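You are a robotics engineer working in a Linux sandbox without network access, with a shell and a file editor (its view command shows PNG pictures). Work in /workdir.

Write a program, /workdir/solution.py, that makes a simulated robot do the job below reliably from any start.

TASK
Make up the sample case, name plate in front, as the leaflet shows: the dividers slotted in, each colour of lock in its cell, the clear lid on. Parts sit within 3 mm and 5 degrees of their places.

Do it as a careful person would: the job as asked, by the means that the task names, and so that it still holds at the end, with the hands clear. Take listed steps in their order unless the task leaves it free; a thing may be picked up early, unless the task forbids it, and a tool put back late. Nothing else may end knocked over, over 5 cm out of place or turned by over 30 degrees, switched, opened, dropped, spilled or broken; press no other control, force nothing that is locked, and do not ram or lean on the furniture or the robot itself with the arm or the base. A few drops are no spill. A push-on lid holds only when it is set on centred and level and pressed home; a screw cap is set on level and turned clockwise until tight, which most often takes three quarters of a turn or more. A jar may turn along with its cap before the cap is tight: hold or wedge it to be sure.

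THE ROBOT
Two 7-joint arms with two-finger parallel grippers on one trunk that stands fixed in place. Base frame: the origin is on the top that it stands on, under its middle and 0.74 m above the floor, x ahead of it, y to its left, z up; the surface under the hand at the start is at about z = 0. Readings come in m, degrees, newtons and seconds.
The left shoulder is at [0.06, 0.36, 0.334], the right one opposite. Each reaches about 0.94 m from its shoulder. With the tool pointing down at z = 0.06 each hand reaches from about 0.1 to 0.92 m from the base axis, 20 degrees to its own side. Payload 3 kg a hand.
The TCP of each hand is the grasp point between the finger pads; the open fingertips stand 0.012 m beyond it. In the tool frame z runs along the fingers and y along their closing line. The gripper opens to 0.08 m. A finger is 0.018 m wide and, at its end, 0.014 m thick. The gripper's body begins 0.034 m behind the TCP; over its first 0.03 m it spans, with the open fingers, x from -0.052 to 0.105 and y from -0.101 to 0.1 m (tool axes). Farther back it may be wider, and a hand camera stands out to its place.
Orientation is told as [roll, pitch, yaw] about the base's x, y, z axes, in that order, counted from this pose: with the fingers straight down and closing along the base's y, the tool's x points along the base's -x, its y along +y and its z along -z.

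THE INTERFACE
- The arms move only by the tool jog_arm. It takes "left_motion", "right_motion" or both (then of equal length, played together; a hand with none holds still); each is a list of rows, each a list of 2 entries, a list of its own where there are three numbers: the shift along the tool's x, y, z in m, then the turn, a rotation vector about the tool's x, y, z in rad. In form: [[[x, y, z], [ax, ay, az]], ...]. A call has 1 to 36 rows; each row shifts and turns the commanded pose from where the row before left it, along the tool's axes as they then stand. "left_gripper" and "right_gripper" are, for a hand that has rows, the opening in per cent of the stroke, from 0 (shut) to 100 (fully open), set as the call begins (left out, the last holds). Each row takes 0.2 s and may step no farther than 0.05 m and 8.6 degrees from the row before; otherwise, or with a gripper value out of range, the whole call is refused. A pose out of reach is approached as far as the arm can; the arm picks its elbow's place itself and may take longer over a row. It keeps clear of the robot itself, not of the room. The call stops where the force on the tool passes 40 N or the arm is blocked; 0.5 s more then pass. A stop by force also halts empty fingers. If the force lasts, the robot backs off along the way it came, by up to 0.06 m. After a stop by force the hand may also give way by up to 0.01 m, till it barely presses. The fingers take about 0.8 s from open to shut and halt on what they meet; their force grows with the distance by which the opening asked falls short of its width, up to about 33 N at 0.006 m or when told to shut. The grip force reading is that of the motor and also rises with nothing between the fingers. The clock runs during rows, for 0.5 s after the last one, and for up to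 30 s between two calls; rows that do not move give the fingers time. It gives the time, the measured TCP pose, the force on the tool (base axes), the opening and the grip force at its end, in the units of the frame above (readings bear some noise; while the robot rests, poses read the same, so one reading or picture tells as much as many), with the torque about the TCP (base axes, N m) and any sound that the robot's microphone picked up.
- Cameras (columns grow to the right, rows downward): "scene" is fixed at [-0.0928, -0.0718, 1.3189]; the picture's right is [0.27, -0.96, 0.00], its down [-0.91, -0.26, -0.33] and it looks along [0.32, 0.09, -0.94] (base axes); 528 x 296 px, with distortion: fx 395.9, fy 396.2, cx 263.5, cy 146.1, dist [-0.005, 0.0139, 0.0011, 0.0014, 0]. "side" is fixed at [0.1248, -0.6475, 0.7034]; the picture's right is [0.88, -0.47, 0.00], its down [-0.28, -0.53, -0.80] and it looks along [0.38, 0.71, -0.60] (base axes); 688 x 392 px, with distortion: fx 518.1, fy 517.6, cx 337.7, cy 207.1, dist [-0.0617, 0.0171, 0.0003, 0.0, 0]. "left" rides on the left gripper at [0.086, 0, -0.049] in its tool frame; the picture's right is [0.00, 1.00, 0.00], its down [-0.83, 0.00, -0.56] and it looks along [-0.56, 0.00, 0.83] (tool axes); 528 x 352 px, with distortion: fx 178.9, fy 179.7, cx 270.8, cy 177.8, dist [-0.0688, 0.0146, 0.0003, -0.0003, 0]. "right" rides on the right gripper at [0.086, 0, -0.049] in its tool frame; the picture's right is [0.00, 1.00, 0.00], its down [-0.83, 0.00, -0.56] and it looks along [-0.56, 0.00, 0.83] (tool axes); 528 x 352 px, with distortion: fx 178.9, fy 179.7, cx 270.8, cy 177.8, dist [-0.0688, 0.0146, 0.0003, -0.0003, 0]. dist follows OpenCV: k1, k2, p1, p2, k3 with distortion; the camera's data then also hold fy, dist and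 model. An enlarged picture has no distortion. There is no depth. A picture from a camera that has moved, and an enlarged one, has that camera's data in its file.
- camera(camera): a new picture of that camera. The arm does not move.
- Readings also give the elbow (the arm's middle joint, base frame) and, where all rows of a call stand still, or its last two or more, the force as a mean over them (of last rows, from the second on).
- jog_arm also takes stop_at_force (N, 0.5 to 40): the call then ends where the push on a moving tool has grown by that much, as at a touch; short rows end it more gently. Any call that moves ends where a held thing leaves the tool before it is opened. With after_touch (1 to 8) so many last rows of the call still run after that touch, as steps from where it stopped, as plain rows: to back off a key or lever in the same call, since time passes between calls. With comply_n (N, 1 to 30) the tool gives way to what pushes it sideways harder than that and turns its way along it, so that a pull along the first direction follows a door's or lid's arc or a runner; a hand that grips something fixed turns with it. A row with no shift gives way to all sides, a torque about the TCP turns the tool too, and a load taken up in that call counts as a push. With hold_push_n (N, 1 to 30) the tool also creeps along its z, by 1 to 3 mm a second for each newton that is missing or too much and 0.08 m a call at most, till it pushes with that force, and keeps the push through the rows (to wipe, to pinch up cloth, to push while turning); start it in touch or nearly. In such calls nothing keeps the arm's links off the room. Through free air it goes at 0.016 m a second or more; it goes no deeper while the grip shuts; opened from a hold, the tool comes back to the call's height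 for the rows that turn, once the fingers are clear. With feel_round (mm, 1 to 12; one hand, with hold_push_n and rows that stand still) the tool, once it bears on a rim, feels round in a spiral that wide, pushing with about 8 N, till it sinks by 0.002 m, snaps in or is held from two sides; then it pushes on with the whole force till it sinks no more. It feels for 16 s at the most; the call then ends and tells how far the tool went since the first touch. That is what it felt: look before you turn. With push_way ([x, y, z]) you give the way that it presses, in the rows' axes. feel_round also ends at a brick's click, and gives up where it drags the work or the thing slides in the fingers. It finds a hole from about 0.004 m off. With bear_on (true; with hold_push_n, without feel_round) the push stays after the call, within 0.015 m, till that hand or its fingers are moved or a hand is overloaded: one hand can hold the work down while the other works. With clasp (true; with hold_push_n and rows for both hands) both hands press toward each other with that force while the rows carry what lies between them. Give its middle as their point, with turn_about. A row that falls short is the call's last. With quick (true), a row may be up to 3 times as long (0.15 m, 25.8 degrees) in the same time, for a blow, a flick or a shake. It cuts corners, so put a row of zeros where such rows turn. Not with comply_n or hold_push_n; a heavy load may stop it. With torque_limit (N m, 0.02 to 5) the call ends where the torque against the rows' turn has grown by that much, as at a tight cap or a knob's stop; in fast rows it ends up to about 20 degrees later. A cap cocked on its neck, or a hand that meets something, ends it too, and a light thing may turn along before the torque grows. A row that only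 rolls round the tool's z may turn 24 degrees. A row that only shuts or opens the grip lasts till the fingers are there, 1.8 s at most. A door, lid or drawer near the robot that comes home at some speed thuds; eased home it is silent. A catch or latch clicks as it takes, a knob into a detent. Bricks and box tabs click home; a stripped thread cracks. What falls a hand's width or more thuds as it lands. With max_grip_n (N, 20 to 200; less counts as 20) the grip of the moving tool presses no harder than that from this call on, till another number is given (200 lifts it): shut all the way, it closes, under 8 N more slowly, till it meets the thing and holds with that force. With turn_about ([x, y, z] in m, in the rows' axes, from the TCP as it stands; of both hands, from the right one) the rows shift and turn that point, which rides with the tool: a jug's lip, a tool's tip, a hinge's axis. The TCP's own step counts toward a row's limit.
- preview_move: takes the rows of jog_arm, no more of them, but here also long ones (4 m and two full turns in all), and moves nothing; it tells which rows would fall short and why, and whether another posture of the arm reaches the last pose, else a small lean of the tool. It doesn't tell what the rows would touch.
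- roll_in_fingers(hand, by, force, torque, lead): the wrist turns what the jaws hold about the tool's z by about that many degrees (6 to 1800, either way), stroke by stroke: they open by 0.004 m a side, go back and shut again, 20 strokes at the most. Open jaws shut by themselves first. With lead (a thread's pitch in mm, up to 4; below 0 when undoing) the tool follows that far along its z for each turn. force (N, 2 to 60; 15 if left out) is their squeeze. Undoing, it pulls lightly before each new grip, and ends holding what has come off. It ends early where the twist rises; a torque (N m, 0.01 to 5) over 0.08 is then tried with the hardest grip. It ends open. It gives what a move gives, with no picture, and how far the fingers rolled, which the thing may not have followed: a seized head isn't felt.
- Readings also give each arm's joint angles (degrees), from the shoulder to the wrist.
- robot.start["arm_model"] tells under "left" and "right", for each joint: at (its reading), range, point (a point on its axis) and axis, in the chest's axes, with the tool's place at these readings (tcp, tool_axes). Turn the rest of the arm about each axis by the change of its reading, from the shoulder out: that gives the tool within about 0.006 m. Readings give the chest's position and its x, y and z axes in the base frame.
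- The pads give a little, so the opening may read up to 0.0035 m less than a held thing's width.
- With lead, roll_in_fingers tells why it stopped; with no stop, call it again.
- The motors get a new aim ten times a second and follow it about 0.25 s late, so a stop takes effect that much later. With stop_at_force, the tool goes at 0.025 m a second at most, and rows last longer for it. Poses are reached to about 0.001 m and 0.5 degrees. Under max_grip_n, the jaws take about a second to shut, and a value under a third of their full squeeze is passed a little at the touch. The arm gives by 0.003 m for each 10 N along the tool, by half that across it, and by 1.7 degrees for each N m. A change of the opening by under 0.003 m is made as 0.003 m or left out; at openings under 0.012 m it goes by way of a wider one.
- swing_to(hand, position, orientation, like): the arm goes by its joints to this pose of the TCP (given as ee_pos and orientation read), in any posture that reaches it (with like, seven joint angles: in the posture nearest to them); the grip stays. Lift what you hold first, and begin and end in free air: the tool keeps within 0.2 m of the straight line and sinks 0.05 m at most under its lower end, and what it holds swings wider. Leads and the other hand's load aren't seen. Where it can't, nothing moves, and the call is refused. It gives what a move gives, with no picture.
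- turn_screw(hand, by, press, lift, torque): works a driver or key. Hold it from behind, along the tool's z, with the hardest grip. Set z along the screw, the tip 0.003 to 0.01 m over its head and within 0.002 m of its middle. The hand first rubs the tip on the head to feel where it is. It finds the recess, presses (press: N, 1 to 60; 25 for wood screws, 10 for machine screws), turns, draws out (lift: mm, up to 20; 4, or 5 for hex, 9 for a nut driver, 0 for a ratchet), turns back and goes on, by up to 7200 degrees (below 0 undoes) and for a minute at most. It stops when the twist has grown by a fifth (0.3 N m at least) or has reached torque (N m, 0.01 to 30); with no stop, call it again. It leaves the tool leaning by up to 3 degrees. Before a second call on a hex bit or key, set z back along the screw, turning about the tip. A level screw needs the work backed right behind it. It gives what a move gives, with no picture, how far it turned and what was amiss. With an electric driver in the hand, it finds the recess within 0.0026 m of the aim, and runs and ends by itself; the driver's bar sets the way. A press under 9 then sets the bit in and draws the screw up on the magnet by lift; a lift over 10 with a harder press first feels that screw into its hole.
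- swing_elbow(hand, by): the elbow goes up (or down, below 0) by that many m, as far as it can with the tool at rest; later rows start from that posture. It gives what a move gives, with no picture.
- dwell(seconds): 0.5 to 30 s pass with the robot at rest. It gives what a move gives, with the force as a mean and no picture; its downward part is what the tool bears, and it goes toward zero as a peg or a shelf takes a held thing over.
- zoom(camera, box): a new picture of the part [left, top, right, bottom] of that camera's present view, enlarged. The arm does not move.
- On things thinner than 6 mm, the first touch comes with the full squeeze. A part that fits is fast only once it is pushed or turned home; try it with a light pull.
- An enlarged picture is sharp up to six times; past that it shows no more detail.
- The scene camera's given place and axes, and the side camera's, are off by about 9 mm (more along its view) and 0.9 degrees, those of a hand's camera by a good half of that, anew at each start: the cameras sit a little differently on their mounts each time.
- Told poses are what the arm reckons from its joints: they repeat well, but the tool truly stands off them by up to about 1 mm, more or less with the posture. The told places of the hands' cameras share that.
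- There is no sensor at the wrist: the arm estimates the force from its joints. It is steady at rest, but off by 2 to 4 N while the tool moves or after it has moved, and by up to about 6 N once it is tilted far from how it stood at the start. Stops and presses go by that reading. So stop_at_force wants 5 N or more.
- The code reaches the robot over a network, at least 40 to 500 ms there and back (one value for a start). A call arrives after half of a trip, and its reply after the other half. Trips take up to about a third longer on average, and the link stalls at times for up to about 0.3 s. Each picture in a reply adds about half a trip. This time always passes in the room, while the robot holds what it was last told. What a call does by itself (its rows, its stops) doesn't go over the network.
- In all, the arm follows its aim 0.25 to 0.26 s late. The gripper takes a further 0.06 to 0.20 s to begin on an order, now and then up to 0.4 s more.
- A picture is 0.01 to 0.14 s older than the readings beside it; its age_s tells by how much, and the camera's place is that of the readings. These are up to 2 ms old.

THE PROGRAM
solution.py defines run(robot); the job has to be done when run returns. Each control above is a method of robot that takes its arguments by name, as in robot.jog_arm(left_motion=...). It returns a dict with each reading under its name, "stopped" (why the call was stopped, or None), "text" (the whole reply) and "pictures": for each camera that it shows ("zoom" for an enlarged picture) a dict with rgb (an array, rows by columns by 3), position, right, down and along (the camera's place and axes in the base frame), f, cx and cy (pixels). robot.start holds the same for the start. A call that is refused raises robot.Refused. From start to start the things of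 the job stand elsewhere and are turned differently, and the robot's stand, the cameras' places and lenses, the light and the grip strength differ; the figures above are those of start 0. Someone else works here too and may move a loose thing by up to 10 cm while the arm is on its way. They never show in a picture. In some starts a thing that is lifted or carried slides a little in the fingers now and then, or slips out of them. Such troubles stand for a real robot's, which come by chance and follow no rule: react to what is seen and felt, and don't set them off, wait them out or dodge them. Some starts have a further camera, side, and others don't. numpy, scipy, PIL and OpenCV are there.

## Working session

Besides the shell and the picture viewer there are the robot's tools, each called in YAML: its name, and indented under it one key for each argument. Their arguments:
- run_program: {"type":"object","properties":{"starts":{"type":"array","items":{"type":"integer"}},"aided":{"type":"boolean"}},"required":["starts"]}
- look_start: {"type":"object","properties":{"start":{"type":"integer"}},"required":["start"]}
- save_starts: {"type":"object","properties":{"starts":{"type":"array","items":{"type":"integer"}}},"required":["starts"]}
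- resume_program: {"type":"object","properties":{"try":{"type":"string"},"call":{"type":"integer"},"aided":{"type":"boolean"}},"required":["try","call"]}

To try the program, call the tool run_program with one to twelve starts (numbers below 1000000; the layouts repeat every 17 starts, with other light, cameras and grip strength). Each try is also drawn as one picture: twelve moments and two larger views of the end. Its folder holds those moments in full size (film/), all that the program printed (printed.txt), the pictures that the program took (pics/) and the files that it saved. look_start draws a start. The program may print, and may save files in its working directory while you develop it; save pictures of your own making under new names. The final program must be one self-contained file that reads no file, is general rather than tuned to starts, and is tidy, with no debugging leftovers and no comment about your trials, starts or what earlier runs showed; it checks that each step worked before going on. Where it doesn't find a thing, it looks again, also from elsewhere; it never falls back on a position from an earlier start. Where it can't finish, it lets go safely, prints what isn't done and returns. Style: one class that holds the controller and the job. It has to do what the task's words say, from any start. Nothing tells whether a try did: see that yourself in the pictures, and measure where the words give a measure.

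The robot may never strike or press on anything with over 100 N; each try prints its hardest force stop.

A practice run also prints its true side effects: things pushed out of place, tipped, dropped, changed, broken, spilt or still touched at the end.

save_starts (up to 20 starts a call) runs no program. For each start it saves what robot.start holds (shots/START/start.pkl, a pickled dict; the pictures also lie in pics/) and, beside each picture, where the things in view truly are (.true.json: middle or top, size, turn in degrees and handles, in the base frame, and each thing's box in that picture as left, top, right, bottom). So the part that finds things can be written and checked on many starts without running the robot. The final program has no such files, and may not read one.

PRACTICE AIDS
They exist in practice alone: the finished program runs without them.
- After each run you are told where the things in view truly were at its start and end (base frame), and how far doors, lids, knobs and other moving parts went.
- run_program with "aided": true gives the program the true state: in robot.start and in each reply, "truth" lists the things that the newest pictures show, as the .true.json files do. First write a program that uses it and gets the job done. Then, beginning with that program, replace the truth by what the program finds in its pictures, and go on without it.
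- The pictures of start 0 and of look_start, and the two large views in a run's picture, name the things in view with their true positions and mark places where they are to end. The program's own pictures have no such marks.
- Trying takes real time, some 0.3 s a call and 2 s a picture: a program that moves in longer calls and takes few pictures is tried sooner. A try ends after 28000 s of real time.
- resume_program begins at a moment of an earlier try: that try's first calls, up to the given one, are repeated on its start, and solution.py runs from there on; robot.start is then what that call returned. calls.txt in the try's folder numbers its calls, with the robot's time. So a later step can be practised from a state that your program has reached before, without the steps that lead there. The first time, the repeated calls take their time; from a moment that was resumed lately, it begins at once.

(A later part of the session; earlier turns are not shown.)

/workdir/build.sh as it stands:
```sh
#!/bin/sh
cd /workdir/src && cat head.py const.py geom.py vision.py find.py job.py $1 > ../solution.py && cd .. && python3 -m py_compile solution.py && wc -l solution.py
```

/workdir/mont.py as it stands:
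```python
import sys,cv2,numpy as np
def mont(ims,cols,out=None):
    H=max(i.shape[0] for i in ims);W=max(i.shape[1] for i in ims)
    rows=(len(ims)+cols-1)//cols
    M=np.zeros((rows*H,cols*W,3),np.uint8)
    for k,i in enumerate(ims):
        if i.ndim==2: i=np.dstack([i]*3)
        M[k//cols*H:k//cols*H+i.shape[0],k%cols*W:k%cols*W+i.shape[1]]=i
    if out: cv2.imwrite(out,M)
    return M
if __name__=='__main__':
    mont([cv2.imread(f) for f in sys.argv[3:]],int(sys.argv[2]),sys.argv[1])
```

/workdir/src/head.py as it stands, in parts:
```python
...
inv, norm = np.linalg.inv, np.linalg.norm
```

run_program:
  starts: [102,103,104,105,106,107,108,109,110,111,112,113]

```text
start 102: the program ran to its end; ended at 919 s after 436 calls; force stops 0; side effects: none; picture: runs/047_start102/film.png
truly, at the start (base frame, m): sample case middle [0.29, -0.077, 0.019], turned -104.0 degrees; long divider middle [0.488, 0.178, 0.017], turned -76.0 degrees; short divider middle [0.395, 0.155, 0.017], turned -76.0 degrees; short divider middle [0.426, 0.163, 0.017], turned -76.0 degrees; short divider middle [0.457, 0.17, 0.017], turned -76.0 degrees; red sample lock middle [0.5, -0.02, 0.009], turned -81.0 degrees; orange sample lock middle [0.426, -0.084, 0.009], turned -99.0 degrees; yellow sample lock middle [0.495, -0.176, 0.009], turned 24.0 degrees; green sample lock middle [0.427, 0.046, 0.009], turned 40.0 degrees; blue sample lock middle [0.426, -0.189, 0.009], turned -102.0 degrees; purple sample lock middle [0.5, -0.105, 0.009], turned -86.0 degrees; white sample lock middle [0.425, -0.017, 0.009], turned -81.0 degrees; black sample lock middle [0.495, 0.055, 0.009], turned -94.0 degrees; clear case lid middle [0.274, 0.222, 0.012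], turned -75.0 degrees; large spring middle [0.43, -0.283, 0.021], turned -90.0 degrees; large spring middle [0.43, -0.329, 0.021], turned -90.0 degrees
truly, at the end (base frame, m): sample case middle [0.291, -0.077, 0.019], turned -104.0 degrees; long divider middle [0.291, -0.078, 0.018], turned -104.0 degrees; short divider middle [0.302, -0.034, 0.018], turned 166.0 degrees; short divider middle [0.292, -0.077, 0.018], turned 166.0 degrees; short divider middle [0.28, -0.121, 0.018], turned 166.0 degrees; red sample lock middle [0.337, -0.019, 0.015], turned -104.0 degrees; orange sample lock middle [0.326, -0.063, 0.015], turned -104.0 degrees; yellow sample lock middle [0.314, -0.107, 0.015], turned -104.0 degrees; green sample lock middle [0.304, -0.149, 0.015], turned -105.0 degrees; blue sample lock middle [0.277, -0.005, 0.015], turned -104.0 degrees; purple sample lock middle [0.267, -0.049, 0.015], turned -105.0 degrees; white sample lock middle [0.256, -0.092, 0.015], turned -104.0 degrees; black sample lock middle [0.244, -0.135, 0.015], turned -104.0 degrees; clear case lid middle [0.292, -0.077, 0.042], turned -104.0 degrees; large spring middle [0.43, -0.467, 0.021], turned -90.0 degrees; large plunger middle [0.49, -0.511, 0.023], turned -90.0 degrees
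The case is made up.

start 103: the program ran to its end; ended at 882 s after 455 calls; force stops 0; side effects: none; picture: runs/047_start103/film.png
truly, at the start (base frame, m): sample case middle [0.264, -0.045, 0.019], turned -75.0 degrees; long divider middle [0.494, 0.172, 0.017], turned -100.0 degrees; short divider middle [0.399, 0.188, 0.017], turned -100.0 degrees; short divider middle [0.43, 0.183, 0.017], turned -100.0 degrees; short divider middle [0.462, 0.178, 0.017], turned -100.0 degrees; red sample lock middle [0.497, -0.031, 0.009], turned -85.0 degrees; orange sample lock middle [0.425, -0.079, 0.009], turned -95.0 degrees; yellow sample lock middle [0.467, -0.198, 0.009], turned -68.0 degrees; green sample lock middle [0.422, 0.081, 0.009], turned -87.0 degrees; blue sample lock middle [0.353, -0.206, 0.009], turned -69.0 degrees; purple sample lock middle [0.5, -0.127, 0.009], turned -127.0 degrees; white sample lock middle [0.399, -0.016, 0.009], turned -84.0 degrees; black sample lock middle [0.504, 0.037, 0.009], turned -117.0 degrees; clear case lid middle [0.233, 0.192, 0.012], turned -104.0 degrees; sample leaflet middle [0.649, 0.046, 0.133], turned -90.0 degrees; large spring middle [0.43, -0.283, 0.021], turned -90.0 degrees
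truly, at the end (base frame, m): sample case middle [0.265, -0.045, 0.019], turned -76.0 degrees; long divider middle [0.265, -0.045, 0.018], turned -76.0 degrees; short divider middle [0.254, -0.001, 0.018], turned -166.0 degrees; short divider middle [0.265, -0.045, 0.018], turned -166.0 degrees; short divider middle [0.276, -0.088, 0.018], turned -166.0 degrees; red sample lock middle [0.278, 0.027, 0.015], turned -76.0 degrees; orange sample lock middle [0.29, -0.015, 0.015], turned -76.0 degrees; yellow sample lock middle [0.3, -0.059, 0.015], turned -75.0 degrees; green sample lock middle [0.311, -0.102, 0.015], turned -76.0 degrees; blue sample lock middle [0.218, 0.012, 0.015], turned -75.0 degrees; purple sample lock middle [0.229, -0.03, 0.015], turned -76.0 degrees; white sample lock middle [0.24, -0.075, 0.015], turned -75.0 degrees; black sample lock middle [0.253, -0.117, 0.015], turned -75.0 degrees; clear case lid middle [0.266, -0.045, 0.042], turned -76.0 degrees; large spring middle [0.43, -0.467, 0.021], turned -90.0 degrees; large plunger middle [0.49, -0.511, 0.023], turned -90.0 degrees
lay in the orange lock: the lock is not where it was
The case is made up.

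start 104: the program ran to its end; ended at 828 s after 401 calls; force stops 0; side effects: none; picture: runs/047_start104/film.png
truly, at the start (base frame, m): sample case middle [0.273, -0.037, 0.019], turned -85.0 degrees; long divider middle [0.474, 0.185, 0.017], turned -107.0 degrees; short divider middle [0.382, 0.213, 0.017], turned -107.0 degrees; short divider middle [0.413, 0.204, 0.017], turned -107.0 degrees; short divider middle [0.443, 0.195, 0.017], turned -107.0 degrees; red sample lock middle [0.496, -0.006, 0.009], turned 97.0 degrees; orange sample lock middle [0.344, -0.192, 0.009], turned -128.0 degrees; yellow sample lock middle [0.494, -0.136, 0.009], turned -95.0 degrees; green sample lock middle [0.402, 0.042, 0.009], turned -84.0 degrees; blue sample lock middle [0.43, -0.079, 0.009], turned -61.0 degrees; purple sample lock middle [0.418, -0.17, 0.009], turned -58.0 degrees; white sample lock middle [0.409, -0.017, 0.009], turned -92.0 degrees; black sample lock middle [0.489, 0.064, 0.009], turned -93.0 degrees; clear case lid middle [0.223, 0.205, 0.012], turned -94.0 degrees; sample leaflet middle [0.648, 0.113, 0.133], turned -90.0 degrees; large spring middle [0.43, -0.283, 0.021], turned -90.0 degrees
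truly, at the end (base frame, m): sample case middle [0.274, -0.037, 0.019], turned -85.0 degrees; long divider middle [0.274, -0.037, 0.018], turned -85.0 degrees; short divider middle [0.271, 0.008, 0.018], turned -175.0 degrees; short divider middle [0.274, -0.037, 0.018], turned -175.0 degrees; short divider middle [0.278, -0.082, 0.018], turned -175.0 degrees; red sample lock middle [0.299, 0.032, 0.015], turned -85.0 degrees; orange sample lock middle [0.303, -0.012, 0.015], turned -85.0 degrees; yellow sample lock middle [0.306, -0.057, 0.015], turned -85.0 degrees; green sample lock middle [0.311, -0.101, 0.015], turned -86.0 degrees; blue sample lock middle [0.238, 0.028, 0.015], turned -86.0 degrees; purple sample lock middle [0.242, -0.017, 0.015], turned -86.0 degrees; white sample lock middle [0.245, -0.062, 0.015], turned -86.0 degrees; black sample lock middle [0.25, -0.107, 0.015], turned -85.0 degrees; clear case lid middle [0.275, -0.037, 0.042], turned -85.0 degrees; large spring middle [0.43, -0.467, 0.021], turned -90.0 degrees; large plunger middle [0.49, -0.511, 0.023], turned -90.0 degrees
The case is made up.

start 105: the program ran to its end; ended at 1117 s after 451 calls; force stops 0; side effects: none; picture: runs/047_start105/film.png
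truly, at the start (base frame, m): sample case middle [0.27, -0.037, 0.019], turned -84.0 degrees; long divider middle [0.49, 0.22, 0.017], turned -91.0 degrees; short divider middle [0.394, 0.222, 0.017], turned -91.0 degrees; short divider middle [0.426, 0.221, 0.017], turned -91.0 degrees; short divider middle [0.458, 0.22, 0.017], turned -91.0 degrees; red sample lock middle [0.493, -0.023, 0.009], turned -93.0 degrees; orange sample lock middle [0.405, -0.075, 0.009], turned -97.0 degrees; yellow sample lock middle [0.489, -0.19, 0.009], turned 21.0 degrees; green sample lock middle [0.407, 0.05, 0.009], turned -63.0 degrees; blue sample lock middle [0.385, -0.183, 0.009], turned -51.0 degrees; purple sample lock middle [0.493, -0.116, 0.009], turned -75.0 degrees; white sample lock middle [0.412, -0.014, 0.009], turned -77.0 degrees; black sample lock middle [0.485, 0.061, 0.009], turned -69.0 degrees; clear case lid middle [0.287, 0.189, 0.012], turned -86.0 degrees; lock leaflet middle [0.639, -0.42, 0.133], turned -90.0 degrees; sample leaflet middle [0.641, 0.076, 0.133], turned -90.0 degrees
truly, at the end (base frame, m): sample case middle [0.27, -0.036, 0.019], turned -84.0 degrees; long divider middle [0.27, -0.036, 0.018], turned -84.0 degrees; short divider middle [0.266, 0.008, 0.018], turned -174.0 degrees; short divider middle [0.27, -0.037, 0.018], turned -174.0 degrees; short divider middle [0.275, -0.081, 0.018], turned -174.0 degrees; red sample lock middle [0.294, 0.034, 0.015], turned -84.0 degrees; orange sample lock middle [0.298, -0.012, 0.015], turned -84.0 degrees; yellow sample lock middle [0.304, -0.055, 0.015], turned -84.0 degrees; green sample lock middle [0.307, -0.1, 0.015], turned -84.0 degrees; blue sample lock middle [0.232,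 0.027, 0.015], turned -85.0 degrees; purple sample lock middle [0.238, -0.017, 0.015], turned -84.0 degrees; white sample lock middle [0.242, -0.061, 0.015], turned -84.0 degrees; black sample lock middle [0.246, -0.106, 0.015], turned -85.0 degrees; clear case lid middle [0.271, -0.037, 0.042], turned -84.0 degrees; large spring middle [0.43, -0.467, 0.021], turned -90.0 degrees; large plunger middle [0.49, -0.511, 0.023], turned -90.0 degrees
lay in the green lock: the lock is not where it was
The case is made up.

start 106: the program ran to its end; ended at 924 s after 426 calls; force stops 0; side effects: none; picture: runs/047_start106/film.png
truly, at the start (base frame, m): sample case middle [0.222, -0.012, 0.019], turned 103.0 degrees; long divider middle [0.446, 0.246, 0.017], turned -96.0 degrees; short divider middle [0.35, 0.256, 0.017], turned -96.0 degrees; short divider middle [0.382, 0.253, 0.017], turned -96.0 degrees; short divider middle [0.414, 0.249, 0.017], turned -96.0 degrees; red sample lock middle [0.445, 0.024, 0.009], turned -99.0 degrees; orange sample lock middle [0.379, -0.025, 0.009], turned -92.0 degrees; yellow sample lock middle [0.374, -0.163, 0.009], turned -88.0 degrees; green sample lock middle [0.383, 0.138, 0.009], turned -110.0 degrees; blue sample lock middle [0.274, -0.162, 0.009], turned -64.0 degrees; purple sample lock middle [0.384, -0.074, 0.009], turned -97.0 degrees; white sample lock middle [0.355, 0.065, 0.009], turned -104.0 degrees; black sample lock middle [0.45, 0.107, 0.009], turned -84.0 degrees; clear case lid middle [0.24, 0.259, 0.012], turned -93.0 degrees; lock leaflet middle [0.589, -0.37, 0.133], turned -90.0 degrees; sample leaflet middle [0.598, 0.095, 0.133], turned -89.0 degrees
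truly, at the end (base frame, m): sample case middle [0.221, -0.01, 0.019], turned -91.0 degrees; long divider middle [0.222, -0.011, 0.018], turned -91.0 degrees; short divider middle [0.223, 0.035, 0.018], turned 179.0 degrees; short divider middle [0.223, -0.011, 0.018], turned 179.0 degrees; short divider middle [0.222, -0.055, 0.018], turned 179.0 degrees; red sample lock middle [0.254, 0.057, 0.015], turned -91.0 degrees; orange sample lock middle [0.252, 0.012, 0.015], turned -91.0 degrees; yellow sample lock middle [0.252, -0.033, 0.015], turned -90.0 degrees; green sample lock middle [0.252, -0.078, 0.015], turned -91.0 degrees; blue sample lock middle [0.191, 0.058, 0.015], turned -90.0 degrees; purple sample lock middle [0.191, 0.013, 0.015], turned -91.0 degrees; white sample lock middle [0.19, -0.032, 0.015], turned -91.0 degrees; black sample lock middle [0.19, -0.077, 0.015], turned -91.0 degrees; clear case lid middle [0.223, -0.01, 0.042], turned -91.0 degrees; large plunger middle [0.44, -0.461, 0.023], turned -90.0 degrees; return spring middle [0.41, -0.675, 0.023], turned -90.0 degrees
The case is made up.

start 107: the program ran to its end; ended at 1045 s after 526 calls; force stops 0; side effects: none; picture: runs/047_start107/film.png
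truly, at the start (base frame, m): sample case middle [0.265, -0.131, 0.019], turned -77.0 degrees; long divider middle [0.493, 0.192, 0.017], turned -82.0 degrees; short divider middle [0.398, 0.179, 0.017], turned -82.0 degrees; short divider middle [0.43, 0.183, 0.017], turned -82.0 degrees; short divider middle [0.462, 0.187, 0.017], turned -82.0 degrees; red sample lock middle [0.472, 0.07, 0.009], turned -90.0 degrees; orange sample lock middle [0.424, -0.116, 0.009], turned -94.0 degrees; yellow sample lock middle [0.503, -0.191, 0.009], turned -87.0 degrees; green sample lock middle [0.408, 0.056, 0.009], turned -87.0 degrees; blue sample lock middle [0.423, -0.199, 0.009], turned -59.0 degrees; purple sample lock middle [0.502, -0.084, 0.009], turned -91.0 degrees; white sample lock middle [0.431, -0.019, 0.009], turned -77.0 degrees; black sample lock middle [0.503, -0.005, 0.009], turned -96.0 degrees; clear case lid middle [0.258, 0.135, 0.012], turned -118.0 degrees; sample leaflet middle [0.639, 0.01, 0.133], turned -90.0 degrees; large spring middle [0.43, -0.333, 0.021], turned -90.0 degrees
truly, at the end (base frame, m): sample case middle [0.265, -0.132, 0.019], turned -77.0 degrees; long divider middle [0.265, -0.132, 0.018], turned -77.0 degrees; short divider middle [0.255, -0.089, 0.018], turned 13.0 degrees; short divider middle [0.265, -0.132, 0.018], turned 13.0 degrees; short divider middle [0.275, -0.176, 0.018], turned 13.0 degrees; red sample lock middle [0.28, -0.059, 0.015], turned -77.0 degrees; orange sample lock middle [0.29, -0.104, 0.015], turned -77.0 degrees; yellow sample lock middle [0.299, -0.147, 0.015], turned -77.0 degrees; green sample lock middle [0.311, -0.19, 0.015], turned -77.0 degrees; blue sample lock middle [0.221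, -0.074, 0.015], turned -77.0 degrees; purple sample lock middle [0.229, -0.117, 0.015], turned -78.0 degrees; white sample lock middle [0.24, -0.161, 0.015], turned -77.0 degrees; black sample lock middle [0.25, -0.205, 0.015], turned -77.0 degrees; clear case lid middle [0.265, -0.132, 0.042], turned -77.0 degrees; large spring middle [0.43, -0.517, 0.021], turned -90.0 degrees; large spring middle [0.43, -0.471, 0.021], turned -90.0 degrees
lay in the purple lock: it slipped out of the fingers
The case is made up.

start 108: the program ran to its end; ended at 897 s after 461 calls; force stops 0; side effects: none; picture: runs/047_start108/film.png
truly, at the start (base frame, m): sample case middle [0.267, -0.062, 0.019], turned -114.0 degrees; long divider middle [0.476, 0.21, 0.017], turned -104.0 degrees; short divider middle [0.383, 0.232, 0.017], turned -104.0 degrees; short divider middle [0.414, 0.225, 0.017], turned -104.0 degrees; short divider middle [0.445, 0.217, 0.017], turned -104.0 degrees; red sample lock middle [0.496, -0.012, 0.009], turned -90.0 degrees; orange sample lock middle [0.428, -0.075, 0.009], turned -92.0 degrees; yellow sample lock middle [0.497, -0.199, 0.009], turned -121.0 degrees; green sample lock middle [0.386, 0.093, 0.009], turned -95.0 degrees; blue sample lock middle [0.415, -0.136, 0.009], turned -64.0 degrees; purple sample lock middle [0.503, -0.071, 0.009], turned -103.0 degrees; white sample lock middle [0.416, -0.009, 0.009], turned -85.0 degrees; black sample lock middle [0.485, 0.042, 0.009], turned -94.0 degrees; clear case lid middle [0.224, 0.2, 0.012], turned -123.0 degrees; large plunger middle [0.49, -0.373, 0.023], turned -90.0 degrees; lock leaflet middle [0.639, -0.42, 0.133], turned -90.0 degrees
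truly, at the end (base frame, m): sample case middle [0.267, -0.062, 0.019], turned -114.0 degrees; long divider middle [0.268, -0.063, 0.018], turned -114.0 degrees; short divider middle [0.286, -0.022, 0.018], turned 156.0 degrees; short divider middle [0.267, -0.063, 0.018], turned 156.0 degrees; short divider middle [0.249, -0.104, 0.018], turned 156.0 degrees; red sample lock middle [0.323, -0.014, 0.015], turned -115.0 degrees; orange sample lock middle [0.304, -0.055, 0.015], turned -114.0 degrees; yellow sample lock middle [0.287, -0.096, 0.015], turned -114.0 degrees; green sample lock middle [0.268, -0.136, 0.015], turned -115.0 degrees; blue sample lock middle [0.266, 0.011, 0.015], turned -114.0 degrees; purple sample lock middle [0.248, -0.03, 0.015], turned -114.0 degrees; white sample lock middle [0.23, -0.07, 0.015], turned -114.0 degrees; black sample lock middle [0.212, -0.111, 0.015], turned -114.0 degrees; clear case lid middle [0.267, -0.062, 0.042], turned -114.0 degrees; large spring middle [0.43, -0.467, 0.021], turned -90.0 degrees; large plunger middle [0.49, -0.511, 0.023], turned -90.0 degrees
lay in the red lock: the lock is not where it was
The case is made up.

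start 109: the program ran to its end; ended at 882 s after 444 calls; force stops 0; side effects: none; picture: runs/047_start109/film.png
truly, at the start (base frame, m): sample case middle [0.284, -0.032, 0.019], turned -81.0 degrees; long divider middle [0.485, 0.288, 0.017], turned -91.0 degrees; short divider middle [0.389, 0.29, 0.017], turned -91.0 degrees; short divider middle [0.421, 0.289, 0.017], turned -91.0 degrees; short divider middle [0.453, 0.289, 0.017], turned -91.0 degrees; red sample lock middle [0.505, 0.037, 0.009], turned -89.0 degrees; orange sample lock middle [0.424, -0.037, 0.009], turned -121.0 degrees; yellow sample lock middle [0.503, -0.121, 0.009], turned -95.0 degrees; green sample lock middle [0.429, 0.154, 0.009], turned 15.0 degrees; blue sample lock middle [0.414, -0.135, 0.009], turned 88.0 degrees; purple sample lock middle [0.501, -0.019, 0.009], turned -80.0 degrees; white sample lock middle [0.413, 0.035, 0.009], turned -94.0 degrees; black sample lock middle [0.496, 0.12, 0.009], turned -93.0 degrees; clear case lid middle [0.253, 0.209, 0.012], turned -53.0 degrees; lock leaflet middle [0.639, -0.37, 0.133], turned -90.0 degrees; large spring middle [0.43, -0.233, 0.021], turned -90.0 degrees
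truly, at the end (base frame, m): sample case middle [0.285, -0.032, 0.019], turned -81.0 degrees; long divider middle [0.285, -0.032, 0.018], turned -81.0 degrees; short divider middle [0.278, 0.013, 0.018], turned -171.0 degrees; short divider middle [0.285, -0.031, 0.018], turned -171.0 degrees; short divider middle [0.291, -0.076, 0.018], turned -171.0 degrees; red sample lock middle [0.306, 0.039, 0.015], turned -82.0 degrees; orange sample lock middle [0.313, -0.005, 0.015], turned -81.0 degrees; yellow sample lock middle [0.319, -0.05, 0.015], turned -82.0 degrees; green sample lock middle [0.326, -0.093, 0.015], turned -83.0 degrees; blue sample lock middle [0.244, 0.03, 0.015], turned -81.0 degrees; purple sample lock middle [0.251, -0.013, 0.015], turned -81.0 degrees; white sample lock middle [0.257, -0.058, 0.015], turned -82.0 degrees; black sample lock middle [0.264, -0.102, 0.015], turned -80.0 degrees; clear case lid middle [0.286, -0.031, 0.042], turned -81.0 degrees; large plunger middle [0.49, -0.461, 0.023], turned -90.0 degrees; orange cloth middle [0.269, 0.595, 0.018], its own corners [[0.174, 0.629, 0.001], [0.233, 0.503, 0.002], [0.39, 0.522, 0.001], [0.318, 0.684, 0.001]], 35% lying open
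lay in the green lock: the lock is not where it was
The case is made up.

start 110: the program ran to its end; ended at 926 s after 409 calls; force stops 0; side effects: none; picture: runs/047_start110/film.png
truly, at the start (base frame, m): sample case middle [0.28, 0.01, 0.019], turned -111.0 degrees; long divider middle [0.498, 0.272, 0.017], turned -82.0 degrees; short divider middle [0.403, 0.258, 0.017], turned -82.0 degrees; short divider middle [0.435, 0.262, 0.017], turned -82.0 degrees; short divider middle [0.467, 0.267, 0.017], turned -82.0 degrees; red sample lock middle [0.503, 0.083, 0.009], turned -84.0 degrees; orange sample lock middle [0.423, 0.028, 0.009], turned -80.0 degrees; yellow sample lock middle [0.487, -0.1, 0.009], turned -71.0 degrees; green sample lock middle [0.424, 0.155, 0.009], turned -99.0 degrees; blue sample lock middle [0.456, -0.044, 0.009], turned -93.0 degrees; purple sample lock middle [0.495, 0.025, 0.009], turned -96.0 degrees; white sample lock middle [0.429, 0.083, 0.009], turned -82.0 degrees; black sample lock middle [0.503, 0.145, 0.009], turned -96.0 degrees; clear case lid middle [0.302, 0.314, 0.012], turned -91.0 degrees; large spring middle [0.43, -0.183, 0.021], turned -90.0 degrees; sample leaflet middle [0.639, 0.16, 0.133], turned -90.0 degrees
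truly, at the end (base frame, m): sample case middle [0.28, 0.01, 0.019], turned -111.0 degrees; long divider middle [0.281, 0.01, 0.018], turned -111.0 degrees; short divider middle [0.297, 0.052, 0.018], turned 159.0 degrees; short divider middle [0.281, 0.01, 0.018], turned 159.0 degrees; short divider middle [0.265, -0.032, 0.018], turned 159.0 degrees; red sample lock middle [0.333, 0.062, 0.015], turned -112.0 degrees; orange sample lock middle [0.317, 0.02, 0.015], turned -112.0 degrees; yellow sample lock middle [0.302, -0.022, 0.015], turned -111.0 degrees; green sample lock middle [0.287, -0.064, 0.015], turned -111.0 degrees; blue sample lock middle [0.276, 0.084, 0.015], turned -111.0 degrees; purple sample lock middle [0.259, 0.042, 0.015], turned -112.0 degrees; white sample lock middle [0.244, 0.0, 0.015], turned -111.0 degrees; black sample lock middle [0.228, -0.042, 0.015], turned -111.0 degrees; clear case lid middle [0.281, 0.009, 0.042], turned -111.0 degrees; return spring middle [0.46, -0.625, 0.023], turned -90.0 degrees; return spring middle [0.46, -0.69, 0.023], turned -90.0 degrees
The case is made up.

start 111: the program ran to its end; ended at 1052 s after 560 calls; force stops 0; side effects: none; picture: runs/047_start111/film.png
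truly, at the start (base frame, m): sample case middle [0.226, 0.009, 0.019], turned -85.0 degrees; long divider middle [0.459, 0.283, 0.017], turned -95.0 degrees; short divider middle [0.364, 0.292, 0.017], turned -95.0 degrees; short divider middle [0.396, 0.289, 0.017], turned -95.0 degrees; short divider middle [0.428, 0.286, 0.017], turned -95.0 degrees; red sample lock middle [0.444, 0.038, 0.009], turned -82.0 degrees; orange sample lock middle [0.308, -0.132, 0.009], turned -77.0 degrees; yellow sample lock middle [0.385, -0.032, 0.009], turned -74.0 degrees; green sample lock middle [0.38, 0.116, 0.009], turned -82.0 degrees; blue sample lock middle [0.418, -0.111, 0.009], turned -71.0 degrees; purple sample lock middle [0.453, -0.029, 0.009], turned -93.0 degrees; white sample lock middle [0.352, 0.046, 0.009], turned -97.0 degrees; black sample lock middle [0.39, 0.188, 0.009], turned -99.0 degrees; clear case lid middle [0.22, 0.251, 0.012], turned -108.0 degrees; large spring middle [0.38, -0.233, 0.021], turned -90.0 degrees; sample leaflet middle [0.595, 0.103, 0.133], turned -89.0 degrees
truly, at the end (base frame, m): sample case middle [0.226, 0.009, 0.019], turned -85.0 degrees; long divider middle [0.227, 0.009, 0.018], turned -85.0 degrees; short divider middle [0.223, 0.054, 0.018], turned -175.0 degrees; short divider middle [0.227, 0.009, 0.018], turned -175.0 degrees; short divider middle [0.231, -0.036, 0.018], turned -175.0 degrees; red sample lock middle [0.253, 0.079, 0.015], turned -85.0 degrees; orange sample lock middle [0.255, 0.033, 0.015], turned -87.0 degrees; yellow sample lock middle [0.259, -0.01, 0.015], turned -85.0 degrees; green sample lock middle [0.263, -0.056, 0.015], turned -85.0 degrees; blue sample lock middle [0.189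, 0.074, 0.015], turned -85.0 degrees; purple sample lock middle [0.195, 0.029, 0.015], turned -86.0 degrees; white sample lock middle [0.198, -0.015, 0.015], turned -85.0 degrees; black sample lock middle [0.202, -0.06, 0.015], turned -85.0 degrees; clear case lid middle [0.226, 0.009, 0.042], turned -85.0 degrees; large plunger middle [0.44, -0.461, 0.023], turned -90.0 degrees; return spring middle [0.41, -0.675, 0.023], turned -90.0 degrees
set up the right camera: the views of the case do not agree
put the lid on: the right hand does not get there
The case is made up.

start 112: the program ran to its end; ended at 1160 s after 567 calls; force stops 0; side effects: none; picture: runs/047_start112/film.png
truly, at the start (base frame, m): sample case middle [0.236, -0.065, 0.019], turned -103.0 degrees; long divider middle [0.375, 0.194, 0.017], turned -107.0 degrees; short divider middle [0.283, 0.223, 0.017], turned -107.0 degrees; short divider middle [0.314, 0.213, 0.017], turned -107.0 degrees; short divider middle [0.345, 0.204, 0.017], turned -107.0 degrees; red sample lock middle [0.442, -0.021, 0.009], turned -81.0 degrees; orange sample lock middle [0.386, -0.07, 0.009], turned -92.0 degrees; yellow sample lock middle [0.488, -0.177, 0.009], turned -85.0 degrees; green sample lock middle [0.301, 0.102, 0.009], turned -103.0 degrees; blue sample lock middle [0.381, -0.191, 0.009], turned -101.0 degrees; purple sample lock middle [0.451, -0.119, 0.009], turned -96.0 degrees; white sample lock middle [0.371, 0.012, 0.009], turned -82.0 degrees; black sample lock middle [0.446, 0.089, 0.009], turned -85.0 degrees; clear case lid middle [0.122, 0.178, 0.012], turned -114.0 degrees; sample leaflet middle [0.591, 0.068, 0.133], turned -89.0 degrees; lock leaflet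 middle [0.589, -0.42, 0.133], turned -90.0 degrees
truly, at the end (base frame, m): sample case middle [0.236, -0.065, 0.019], turned -103.0 degrees; long divider middle [0.237, -0.066, 0.018], turned -103.0 degrees; short divider middle [0.247, -0.022, 0.018], turned 167.0 degrees; short divider middle [0.237, -0.066, 0.018], turned 168.0 degrees; short divider middle [0.227, -0.11, 0.018], turned -13.0 degrees; red sample lock middle [0.282, -0.007, 0.015], turned -102.0 degrees; orange sample lock middle [0.271, -0.051, 0.015], turned -102.0 degrees; yellow sample lock middle [0.261, -0.094, 0.015], turned -103.0 degrees; green sample lock middle [0.251, -0.138, 0.015], turned -104.0 degrees; blue sample lock middle [0.221, 0.007, 0.015], turned -103.0 degrees; purple sample lock middle [0.211, -0.037, 0.015], turned -104.0 degrees; white sample lock middle [0.201, -0.081, 0.015], turned -102.0 degrees; black sample lock middle [0.193, -0.125, 0.015], turned -103.0 degrees; clear case lid middle [0.237, -0.065, 0.042], turned -103.0 degrees; large plunger middle [0.44, -0.511, 0.023], turned -90.0 degrees; large spring middle [0.38, -0.467, 0.021], turned -90.0 degrees
lay in the red lock: the lock is not where it was
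lay in the red lock: the fingers met something on the way down
lay in the orange lock: it slipped out of the fingers
put the lid on: the right hand does not get there
put the lid on: the lid's knob was out of reach
The case is made up.

start 113: the program ran to its end; ended at 1185 s after 567 calls; force stops 1, the hardest at 40 N; side effects: none; picture: runs/047_start113/film.png
truly, at the start (base frame, m): sample case middle [0.283, -0.036, 0.019], turned -89.0 degrees; long divider middle [0.457, 0.275, 0.017], turned -113.0 degrees; short divider middle [0.369, 0.312, 0.017], turned -113.0 degrees; short divider middle [0.398, 0.3, 0.017], turned -113.0 degrees; short divider middle [0.428, 0.287, 0.017], turned -113.0 degrees; red sample lock middle [0.501, 0.03, 0.009], turned -89.0 degrees; orange sample lock middle [0.401, -0.019, 0.009], turned -94.0 degrees; yellow sample lock middle [0.503, -0.091, 0.009], turned -87.0 degrees; green sample lock middle [0.432, 0.124, 0.009], turned -69.0 degrees; blue sample lock middle [0.413, -0.119, 0.009], turned 144.0 degrees; purple sample lock middle [0.498, -0.149, 0.009], turned -92.0 degrees; white sample lock middle [0.432, 0.059, 0.009], turned -107.0 degrees; black sample lock middle [0.503, 0.095, 0.009], turned -96.0 degrees; clear case lid middle [0.225, 0.221, 0.012], turned -95.0 degrees; sample leaflet middle [0.639, 0.11, 0.133], turned -90.0 degrees; lock leaflet middle [0.639, -0.37, 0.133], turned -90.0 degrees
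truly, at the end (base frame, m): sample case middle [0.283, -0.036, 0.019], turned -89.0 degrees; long divider middle [0.284, -0.036, 0.018], turned -89.0 degrees; short divider middle [0.283, 0.009, 0.018], turned -179.0 degrees; short divider middle [0.283, -0.036, 0.018], turned -179.0 degrees; short divider middle [0.284, -0.081, 0.018], turned -179.0 degrees; red sample lock middle [0.313, 0.031, 0.015], turned -90.0 degrees; orange sample lock middle [0.313, -0.013, 0.015], turned -89.0 degrees; yellow sample lock middle [0.315, -0.057, 0.015], turned -89.0 degrees; green sample lock middle [0.315, -0.102, 0.015], turned -89.0 degrees; blue sample lock middle [0.252, 0.031, 0.015], turned -89.0 degrees; purple sample lock middle [0.253, -0.014, 0.015], turned -89.0 degrees; white sample lock middle [0.253, -0.058, 0.015], turned -89.0 degrees; black sample lock middle [0.253, -0.103, 0.015], turned -89.0 degrees; clear case lid middle [0.284, -0.037, 0.042], turned -89.0 degrees; large plunger middle [0.49, -0.461, 0.023], turned -90.0 degrees; return spring middle [0.46, -0.675, 0.023], turned -90.0 degrees
lay in the green lock: the lock is not where it was
The case is made up.
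```

```bash
cd /workdir && cp solution.py good_047.py; ls runs/047_start113 | head -20; grep -l "truly" -r runs/047_start113 | head; grep -n -i "stop\|dwell" runs/047_start113/calls.txt | grep -v stop_at_force | head -20; sed -n 1,5p runs/047_start113/calls.txt | cut -c1-300; cat pc.py
```

```text
calls.txt
film
film.png
pics
printed.txt
solution.py
78:78 221.5 s dwell
102:102 277.6 s dwell
389:389 857.9 s dwell
560:560 1168.2 s dwell
1 3.7 s jog_arm
2 5.2 s swing_to
3 6.2 s swing_to
4 8.8 s swing_to
5 14.5 s jog_arm
import sys,glob,os,cv2
from mont import mont
def pics(run):
    Z=[int(l.split()[0]) for l in open(f'runs/{run}/calls.txt') if 'zoom' in l]
    F=sorted(glob.glob(f'runs/{run}/pics/*zoom.png'),key=lambda f:int(os.path.basename(f).split('_')[0]))
    return dict(zip(Z[-len(F):],F))
if __name__=='__main__':
    P=pics(sys.argv[1]);I=[]
    for n in sys.argv[2:]:
        im=cv2.imread(P[int(n)]);cv2.putText(im,n,(2,14),0,.5,(0,0,255));I.append(im)
    mont(I,min(3,len(I)),'v/a.png')
```

View /workdir/runs/047_start113/film.png

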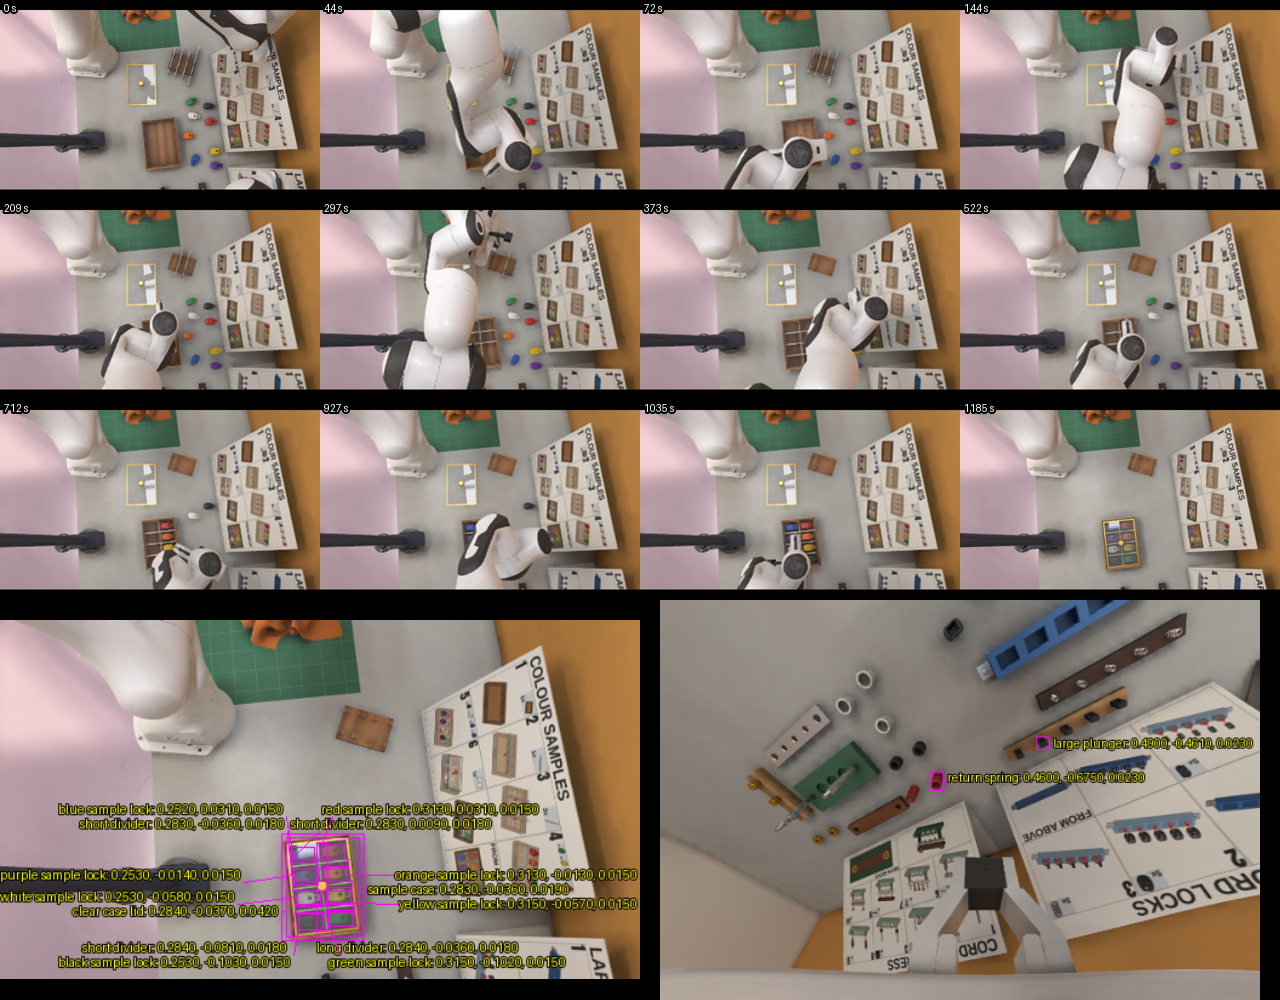

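```bash
cd /workdir && cat > chk.py <<'E'
import numpy as np,sys
# each line: start, then x y yaw (mm, deg) of case, long, 3 short, 8 locks, lid
for line in sys.stdin:
    v=list(map(float,line.split()))
    if not v: continue
    s=int(v[0]);P=np.array(v[1:]).reshape(-1,3);c=P[0];a=np.radians(c[2]+90)
    R=np.array([[np.cos(a),-np.sin(a)],[np.sin(a),np.cos(a)]])
    G=[(0,0),(0,44.75),(0,0),(0,-44.75)]+[(30.75*(1 if i<4 else -1),44.75*(1.5-i%4)) for i in range(8)]+[(0,0)]
    d=np.linalg.norm((P[1:,:2]-c[:2])@R-G,axis=1)
    off=np.array([0,90,90,90]+[0]*9);per=np.array([180]*4+[360]*8+[180])
    t=abs((P[1:,2]-c[2]-off+per/2)%per-per/2)
    print(s,'worst mm %.1f (part %d) deg %.0f'%(d.max(),d.argmax(),t.max()))
E
python3 chk.py <<'E'
102 291 -77 -104 291 -78 -104 302 -34 166 292 -77 166 280 -121 166 337 -19 -104 326 -63 -104 314 -107 -104 304 -149 -105 277 -5 -104 267 -49 -105 256 -92 -104 244 -135 -104 292 -77 -104
103 265 -45 -76 265 -45 -76 254 -1 -166 265 -45 -166 276 -88 -166 278 27 -76 290 -15 -76 300 -59 -75 311 -102 -76 218 12 -75 229 -30 -76 240 -75 -75 253 -117 -75 266 -45 -76
104 274 -37 -85 274 -37 -85 271 8 -175 274 -37 -175 278 -82 -175 299 32 -85 303 -12 -85 306 -57 -85 311 -101 -86 238 28 -86 242 -17 -86 245 -62 -86 250 -107 -85 275 -37 -85
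105 270 -36 -84 270 -36 -84 266 8 -174 270 -37 -174 275 -81 -174 294 34 -84 298 -12 -84 304 -55 -84 307 -100 -84 232 27 -85 238 -17 -84 242 -61 -84 246 -106 -85 271 -37 -84
106 221 -10 -91 222 -11 -91 223 35 179 223 -11 179 222 -55 179 254 57 -91 252 12 -91 252 -33 -90 252 -78 -91 191 58 -90 191 13 -91 190 -32 -91 190 -77 -91 223 -10 -91
107 265 -132 -77 265 -132 -77 255 -89 13 265 -132 13 275 -176 13 280 -59 -77 290 -104 -77 299 -147 -77 311 -190 -77 221 -74 -77 229 -117 -78 240 -161 -77 250 -205 -77 265 -132 -77
108 267 -62 -114 268 -63 -114 286 -22 156 267 -63 156 249 -104 156 323 -14 -115 304 -55 -114 287 -96 -114 268 -136 -115 266 11 -114 248 -30 -114 230 -70 -114 212 -111 -114 267 -62 -114
109 285 -32 -81 285 -32 -81 278 13 -171 285 -31 -171 291 -76 -171 306 39 -82 313 -5 -81 319 -50 -82 326 -93 -83 244 30 -81 251 -13 -81 257 -58 -82 264 -102 -80 286 -31 -81
110 280 10 -111 281 10 -111 297 52 159 281 10 159 265 -32 159 333 62 -112 317 20 -112 302 -22 -111 287 -64 -111 276 84 -111 259 42 -112 244 0 -111 228 -42 -111 281 9 -111
111 226 9 -85 227 9 -85 223 54 -175 227 9 -175 231 -36 -175 253 79 -85 255 33 -87 259 -10 -85 263 -56 -85 189 74 -85 195 29 -86 198 -15 -85 202 -60 -85 226 9 -85
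112 236 -65 -103 237 -66 -103 247 -22 167 237 -66 168 227 -110 -13 282 -7 -102 271 -51 -102 261 -94 -103 251 -138 -104 221 7 -103 211 -37 -104 201 -81 -102 193 -125 -103 237 -65 -103
113 283 -36 -89 284 -36 -89 283 9 -179 283 -36 -179 284 -81 -179 313 31 -90 313 -13 -89 315 -57 -89 315 -102 -89 252 31 -89 253 -14 -89 253 -58 -89 253 -103 -89 284 -37 -89
E
sed -n '70,80p;96,104p;376,398p;555,562p' runs/047_start113/calls.txt | tr '\n' ';'
```

```text
102 worst mm 1.7 (part 6) deg 1
103 worst mm 1.7 (part 11) deg 1
104 worst mm 1.0 (part 12) deg 1
105 worst mm 1.5 (part 5) deg 1
106 worst mm 2.2 (part 2) deg 1
107 worst mm 1.2 (part 8) deg 1
108 worst mm 1.5 (part 6) deg 1
109 worst mm 1.7 (part 9) deg 2
110 worst mm 2.4 (part 7) deg 1
111 worst mm 2.3 (part 4) deg 2
112 worst mm 2.6 (part 11) deg 1
113 worst mm 1.4 (part 12) deg 1
70 209.0 s jog_arm;71 209.2 s zoom;72 209.8 s zoom;73 211.9 s jog_arm;74 213.2 s jog_arm;75 214.6 s jog_arm;76 216.0 s jog_arm;77 219.7 s jog_arm;78 221.5 s dwell;79 223.5 s jog_arm;80 225.5 s jog_arm;96 266.2 s zoom;97 267.9 s jog_arm;98 269.3 s jog_arm;99 270.7 s jog_arm;100 272.1 s jog_arm;101 275.8 s jog_arm;102 277.6 s dwell;103 279.6 s jog_arm;104 281.6 s jog_arm;376 834.3 s jog_arm;377 836.4 s jog_arm;378 838.0 s jog_arm;379 841.6 s jog_arm;380 841.9 s zoom;381 842.5 s zoom;382 845.8 s jog_arm;383 847.2 s jog_arm;384 848.6 s jog_arm;385 850.0 s jog_arm;386 852.8 s jog_arm;387 854.6 s jog_arm;388 856.1 s jog_arm;389 857.9 s dwell;390 859.0 s jog_arm;391 861.0 s jog_arm;392 864.0 s jog_arm;393 864.3 s zoom;394 864.9 s zoom;395 868.3 s jog_arm;396 869.7 s jog_arm;397 871.1 s jog_arm;398 872.5 s jog_arm;555 1159.7 s jog_arm;556 1161.1 s jog_arm;557 1162.5 s jog_arm;558 1163.9 s jog_arm;559 1166.5 s jog_arm;560 1168.2 s dwell;561 1170.2 s jog_arm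;562 1171.6 s jog_arm;
```

```bash
cd /workdir && python3 pc.py 047_start113 380 381 393 394; cat res.sh; cat src/dev.py
```

```text
#!/bin/sh
# res.sh 'regex of steps' 'python set of parts already placed'
cd /workdir && ./build.sh dev.py && echo "_ONLY='$1'; _DONE=set(${2:-[]})" >> solution.py


# ---- development hooks (not part of the final program)
import pickle as _pk, sys as _sys, traceback as _tb
_L = open("dev.txt", "w"); _V = []; _T = {}; _J = []
np.set_printoptions(precision=1, suppress=True, linewidth=200)
def _log(*a): print(f"[{len(_V)-1} t{_J[0].state['clock']:.0f}]", *a, file=_L, flush=True)
def _dif(a, b):
    d = inv(a) @ b; return np.r_[d[:3, 3] * 1000, Rotation.from_matrix(d[:3, :3]).as_rotvec(degrees=True)]
def _who():
    f = _sys._getframe(2); n = []
    while f:
        if 'self' in f.f_locals and isinstance(f.f_locals['self'], SampleCaseJob) and not f.f_code.co_name.startswith(('<', '_')): n.append(f.f_code.co_name)
        f = f.f_back
    return '<'.join(n[:3])
class _R:
    def __init__(s, r): s.r = r; s.truth = None
    def __getattr__(s, k): return getattr(s.r, k)
    def zoom(s, **k):
        o = s.r.zoom(**k); s.truth = o.get('truth'); s.raw = o['pictures']['zoom']['rgb']; return o
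    def swing_to(s, **k):
        o = s.r.swing_to(**k)
        if o['stopped']: _log('STOP swing', o['stopped'][:110], o[_J[0].hand + '_ee_pos'])
        return o
    def jog_arm(s, **k):
        o = s.r.jog_arm(**k)
        if o['stopped']: _log('STOP', _who(), o['stopped'][:110], o[_J[0].hand + '_ee_pos'], o[_J[0].hand + '_contact_force'], o[_J[0].hand + '_opening'])
        for key in o:
            if 'sound' in key and o[key]: _log('SOUND', o[key])
        return o
def _wrap(name, after):
    f = getattr(SampleCaseJob, name)
    def _g(self, *a, **k):
        r = f(self, *a, **k); after(self, r, *a); return r
    setattr(SampleCaseJob, name, _g)
def _look(self, v, *a):
    d = dict(vars(v)); rgb = d.pop('rgb'); d['gain'] = rgb.mean((0, 1), dtype=float) / np.mean(self.robot.raw, (0, 1)); d.update(tag=_who(), side=self.hand, truth=self.robot.truth, case=self.case, screens=list(v.screens), fits=[]); _V.append(d)
    _pk.dump(_V, open('views.pkl', 'wb'))
_wrap('look', _look)
_wrap('feel', lambda s, r, *a: _log('feel', _who(), f'{r*1000:.1f}', _dif(a[0], s.pose()), s.state[s.hand + '_contact_force']))
_wrap('grasp', lambda s, r, *a: _log('grasp', s.hand, _dif(a[0], s.pose()), s.opening(), s.state[s.hand + '_joint angles']))
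_wrap('slide', lambda s, r, *a: _log('slide', _dif(a[0], a[1])))
_wrap('calibrate', lambda s, r, *a: _log('mount', s.hand, _dif(CAMERA, s.mount[s.hand]), _dif(frame(), s.case)))
_wrap('attempt', lambda s, r, *a: _log('STEP', a[0], r))
_wrap('let_go', lambda s, r, *a: _log('TROUBLE', str(_sys.exc_info()[1])[:60], s.hand, (_dif(frame(), s.balked[-1][1]), _dif(s.balked[-1][1], s.pose()), s.state[s.hand + '_joint angles']) if 'hand' in str(_sys.exc_info()[1]) else ''))
_fit = fit
def fit(view, model, pose, spread, shade=None, loose=0):
    p, q = _fit(view, model, pose, spread, shade, loose); w = _who()
    if not w.startswith(('see_', 'centre_lock')) and model is not case_outline and model.__name__ != 'rows':
        e = ''; key = {case_model: 'sample case', lid_model: 'case lid', lock_model: 'sample lock'}.get(model, 'g divider|t divider')
        c = place(p, (0, 0, {case_model: .019, lid_model: .0115, lock_model: .009}.get(model, .012)))
        T = [t for t in _V[-1]['truth'] or [] if any(k in t['name'] for k in key.split('|'))]
        if T:
            t = min(T, key=lambda t: norm(t['centre'] - c)); e = f"err {(c - t['centre']) * 1000} {wrap(yaw_of(p) - t['yaw'], 90):.1f} tilt {t['tilt']}"
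        _log('fit', w, key[-7:], _dif(pose, p), f'{q:.2f}', e); _V[-1]['fits'].append((key, pose, p, q, drawn(view, model, p)[1]))
    return p, q
_flic = fit_lock_in_cell
def fit_lock_in_cell(view, cell):
    p, q = _flic(view, cell); c = place(p, (0, 0, .009)); e = ''; T = [t for t in _V[-1]['truth'] or [] if 'sample lock' in t['name']]
    if T: t = min(T, key=lambda t: norm(t['centre'] - c)); e = f"{t['name'][:3]} err {(c - t['centre']) * 1000} {wrap(yaw_of(p) - t['yaw'] - 90):.1f} tilt {t['tilt']}"
    _log('cell', _dif(cell, p)[[0, 1, 5]], f'{q:.2f}', e); _V[-1]['fits'].append(('sample lock', cell, p, q, drawn(view, lock_model, p)[1])); return p, q
def _finder(name, show):
    f = globals()[name]
    def g(*a, **k):
        r = f(*a, **k); _log(name, show(r, *a)); return r
    globals()[name] = g
_xy = lambda p: None if p is None else _dif(frame(), p)[[0, 1, 5]]
_finder('find_case', lambda r, *a: f'{_xy(r[0])} {r[1]:.2f}'); _finder('find_lid', lambda r, *a: f'{_xy(r[0])} {r[1]:.2f}')
_finder('find_rack', lambda r, *a: f'{r[0] and _xy(r[0][0])} {r[1]:.2f}'); _finder('find_leaflet', lambda r, *a: _xy(r))
_finder('find_lock', lambda r, *a: f'{a[1]} {_xy(r[0])} {r[1]:.2f}' + ' SIDE' * int(r[0] is not None and tilt_of(r[0]) > 45)); _finder('colour_patch', lambda r, *a: r is not None and r[:2] * 1000); _finder('solve_mount', lambda r, *a: round(r[2], 2))
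def run(robot):
    j = SampleCaseJob(_R(robot)); _J.append(j)
    if '_ONLY' in globals():
        import re as _re
        if 'left' not in robot.start.get('pictures', {}): j.robot.start = dict(robot.start, pictures={h: robot.camera(camera=h)['pictures'][h] for h in SIDE})
        j.state.update(robot.dwell(seconds=.5)); j.aim = {h: j.pose(h) for h in SIDE}
        _a = j.attempt; j.placed |= _DONE; j.taken_at.update(globals().get('_TAKEN', {})); vars(j).update(globals().get('_SET', {})); j.attempt = lambda n, *a: _a(n, *a) if _re.search('camera|table|' + _ONLY, n) else True
    try: j.run()
    finally: _pk.dump(_V, open('views.pkl', 'wb'))
    if j.robot.truth:
        T = j.robot.truth; c = [t for t in T if t['name'] == 'sample case']
        if c:
            C = frame(*c[0]['centre'][:2], 0, c[0]['yaw'] + 90) @ frame(.0005); o = []
            for t in T:
                p = inv(C) @ frame(*t.get('centre', (0, 0, 0)), t.get('yaw', 0) + 90); n = t['name']
                if 'sample lock' in n: G = [cell(PLAN.index(n.split()[0])) @ frame(z=.009)]
                elif n.endswith('divider'): G = [seat(k)[1] @ frame(z=.012, yaw=90) for k in range(4)]
                elif 'case lid' in n: G = [frame(z=LEDGE + .0115)]
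                else: continue
                d = min((_dif(g, p if 'lock' in n else facing_like(p, g)) for g in G), key=norm); o.append((n[:3], round(norm(d[:3]), 1), round(abs(d[5])), t['tilt'], round(d[0], 1), round(d[1], 1)))
            print(len(o), 'worst mm', max(k[1] for k in o), 'deg', max(k[2] for k in o), 'tilt', max(k[3] for k in o)); _log('END', [tuple(map(str, k)) for k in o])
_finder('fit_held_lid', lambda r, *a: f'{_dif(frame(), r[0] @ inv(a[1]))} {r[1]:.2f}')
_wrap('see_stray', lambda s, r, *a: _log('stray', r is not None and (_dif(frame(), level(r, r[2, 3]))[[0, 1, 2, 5]], lies(r), round(np.degrees(np.arcsin(r[2, 0])))), [(t['centre'], t['yaw'], t['tilt']) for t in s.robot.truth or [] if t['name'].endswith('divider') and r is not None and norm(r[:2, 3] - t['centre'][:2]) < .02]))
_wrap('pinch', lambda s, r, *a: _log('pinch', s.hand, r))
_wrap('hand_over', lambda s, r, *a: _log('handed to', s.hand, s.opening(), s.state[s.hand + '_joint angles']))
```

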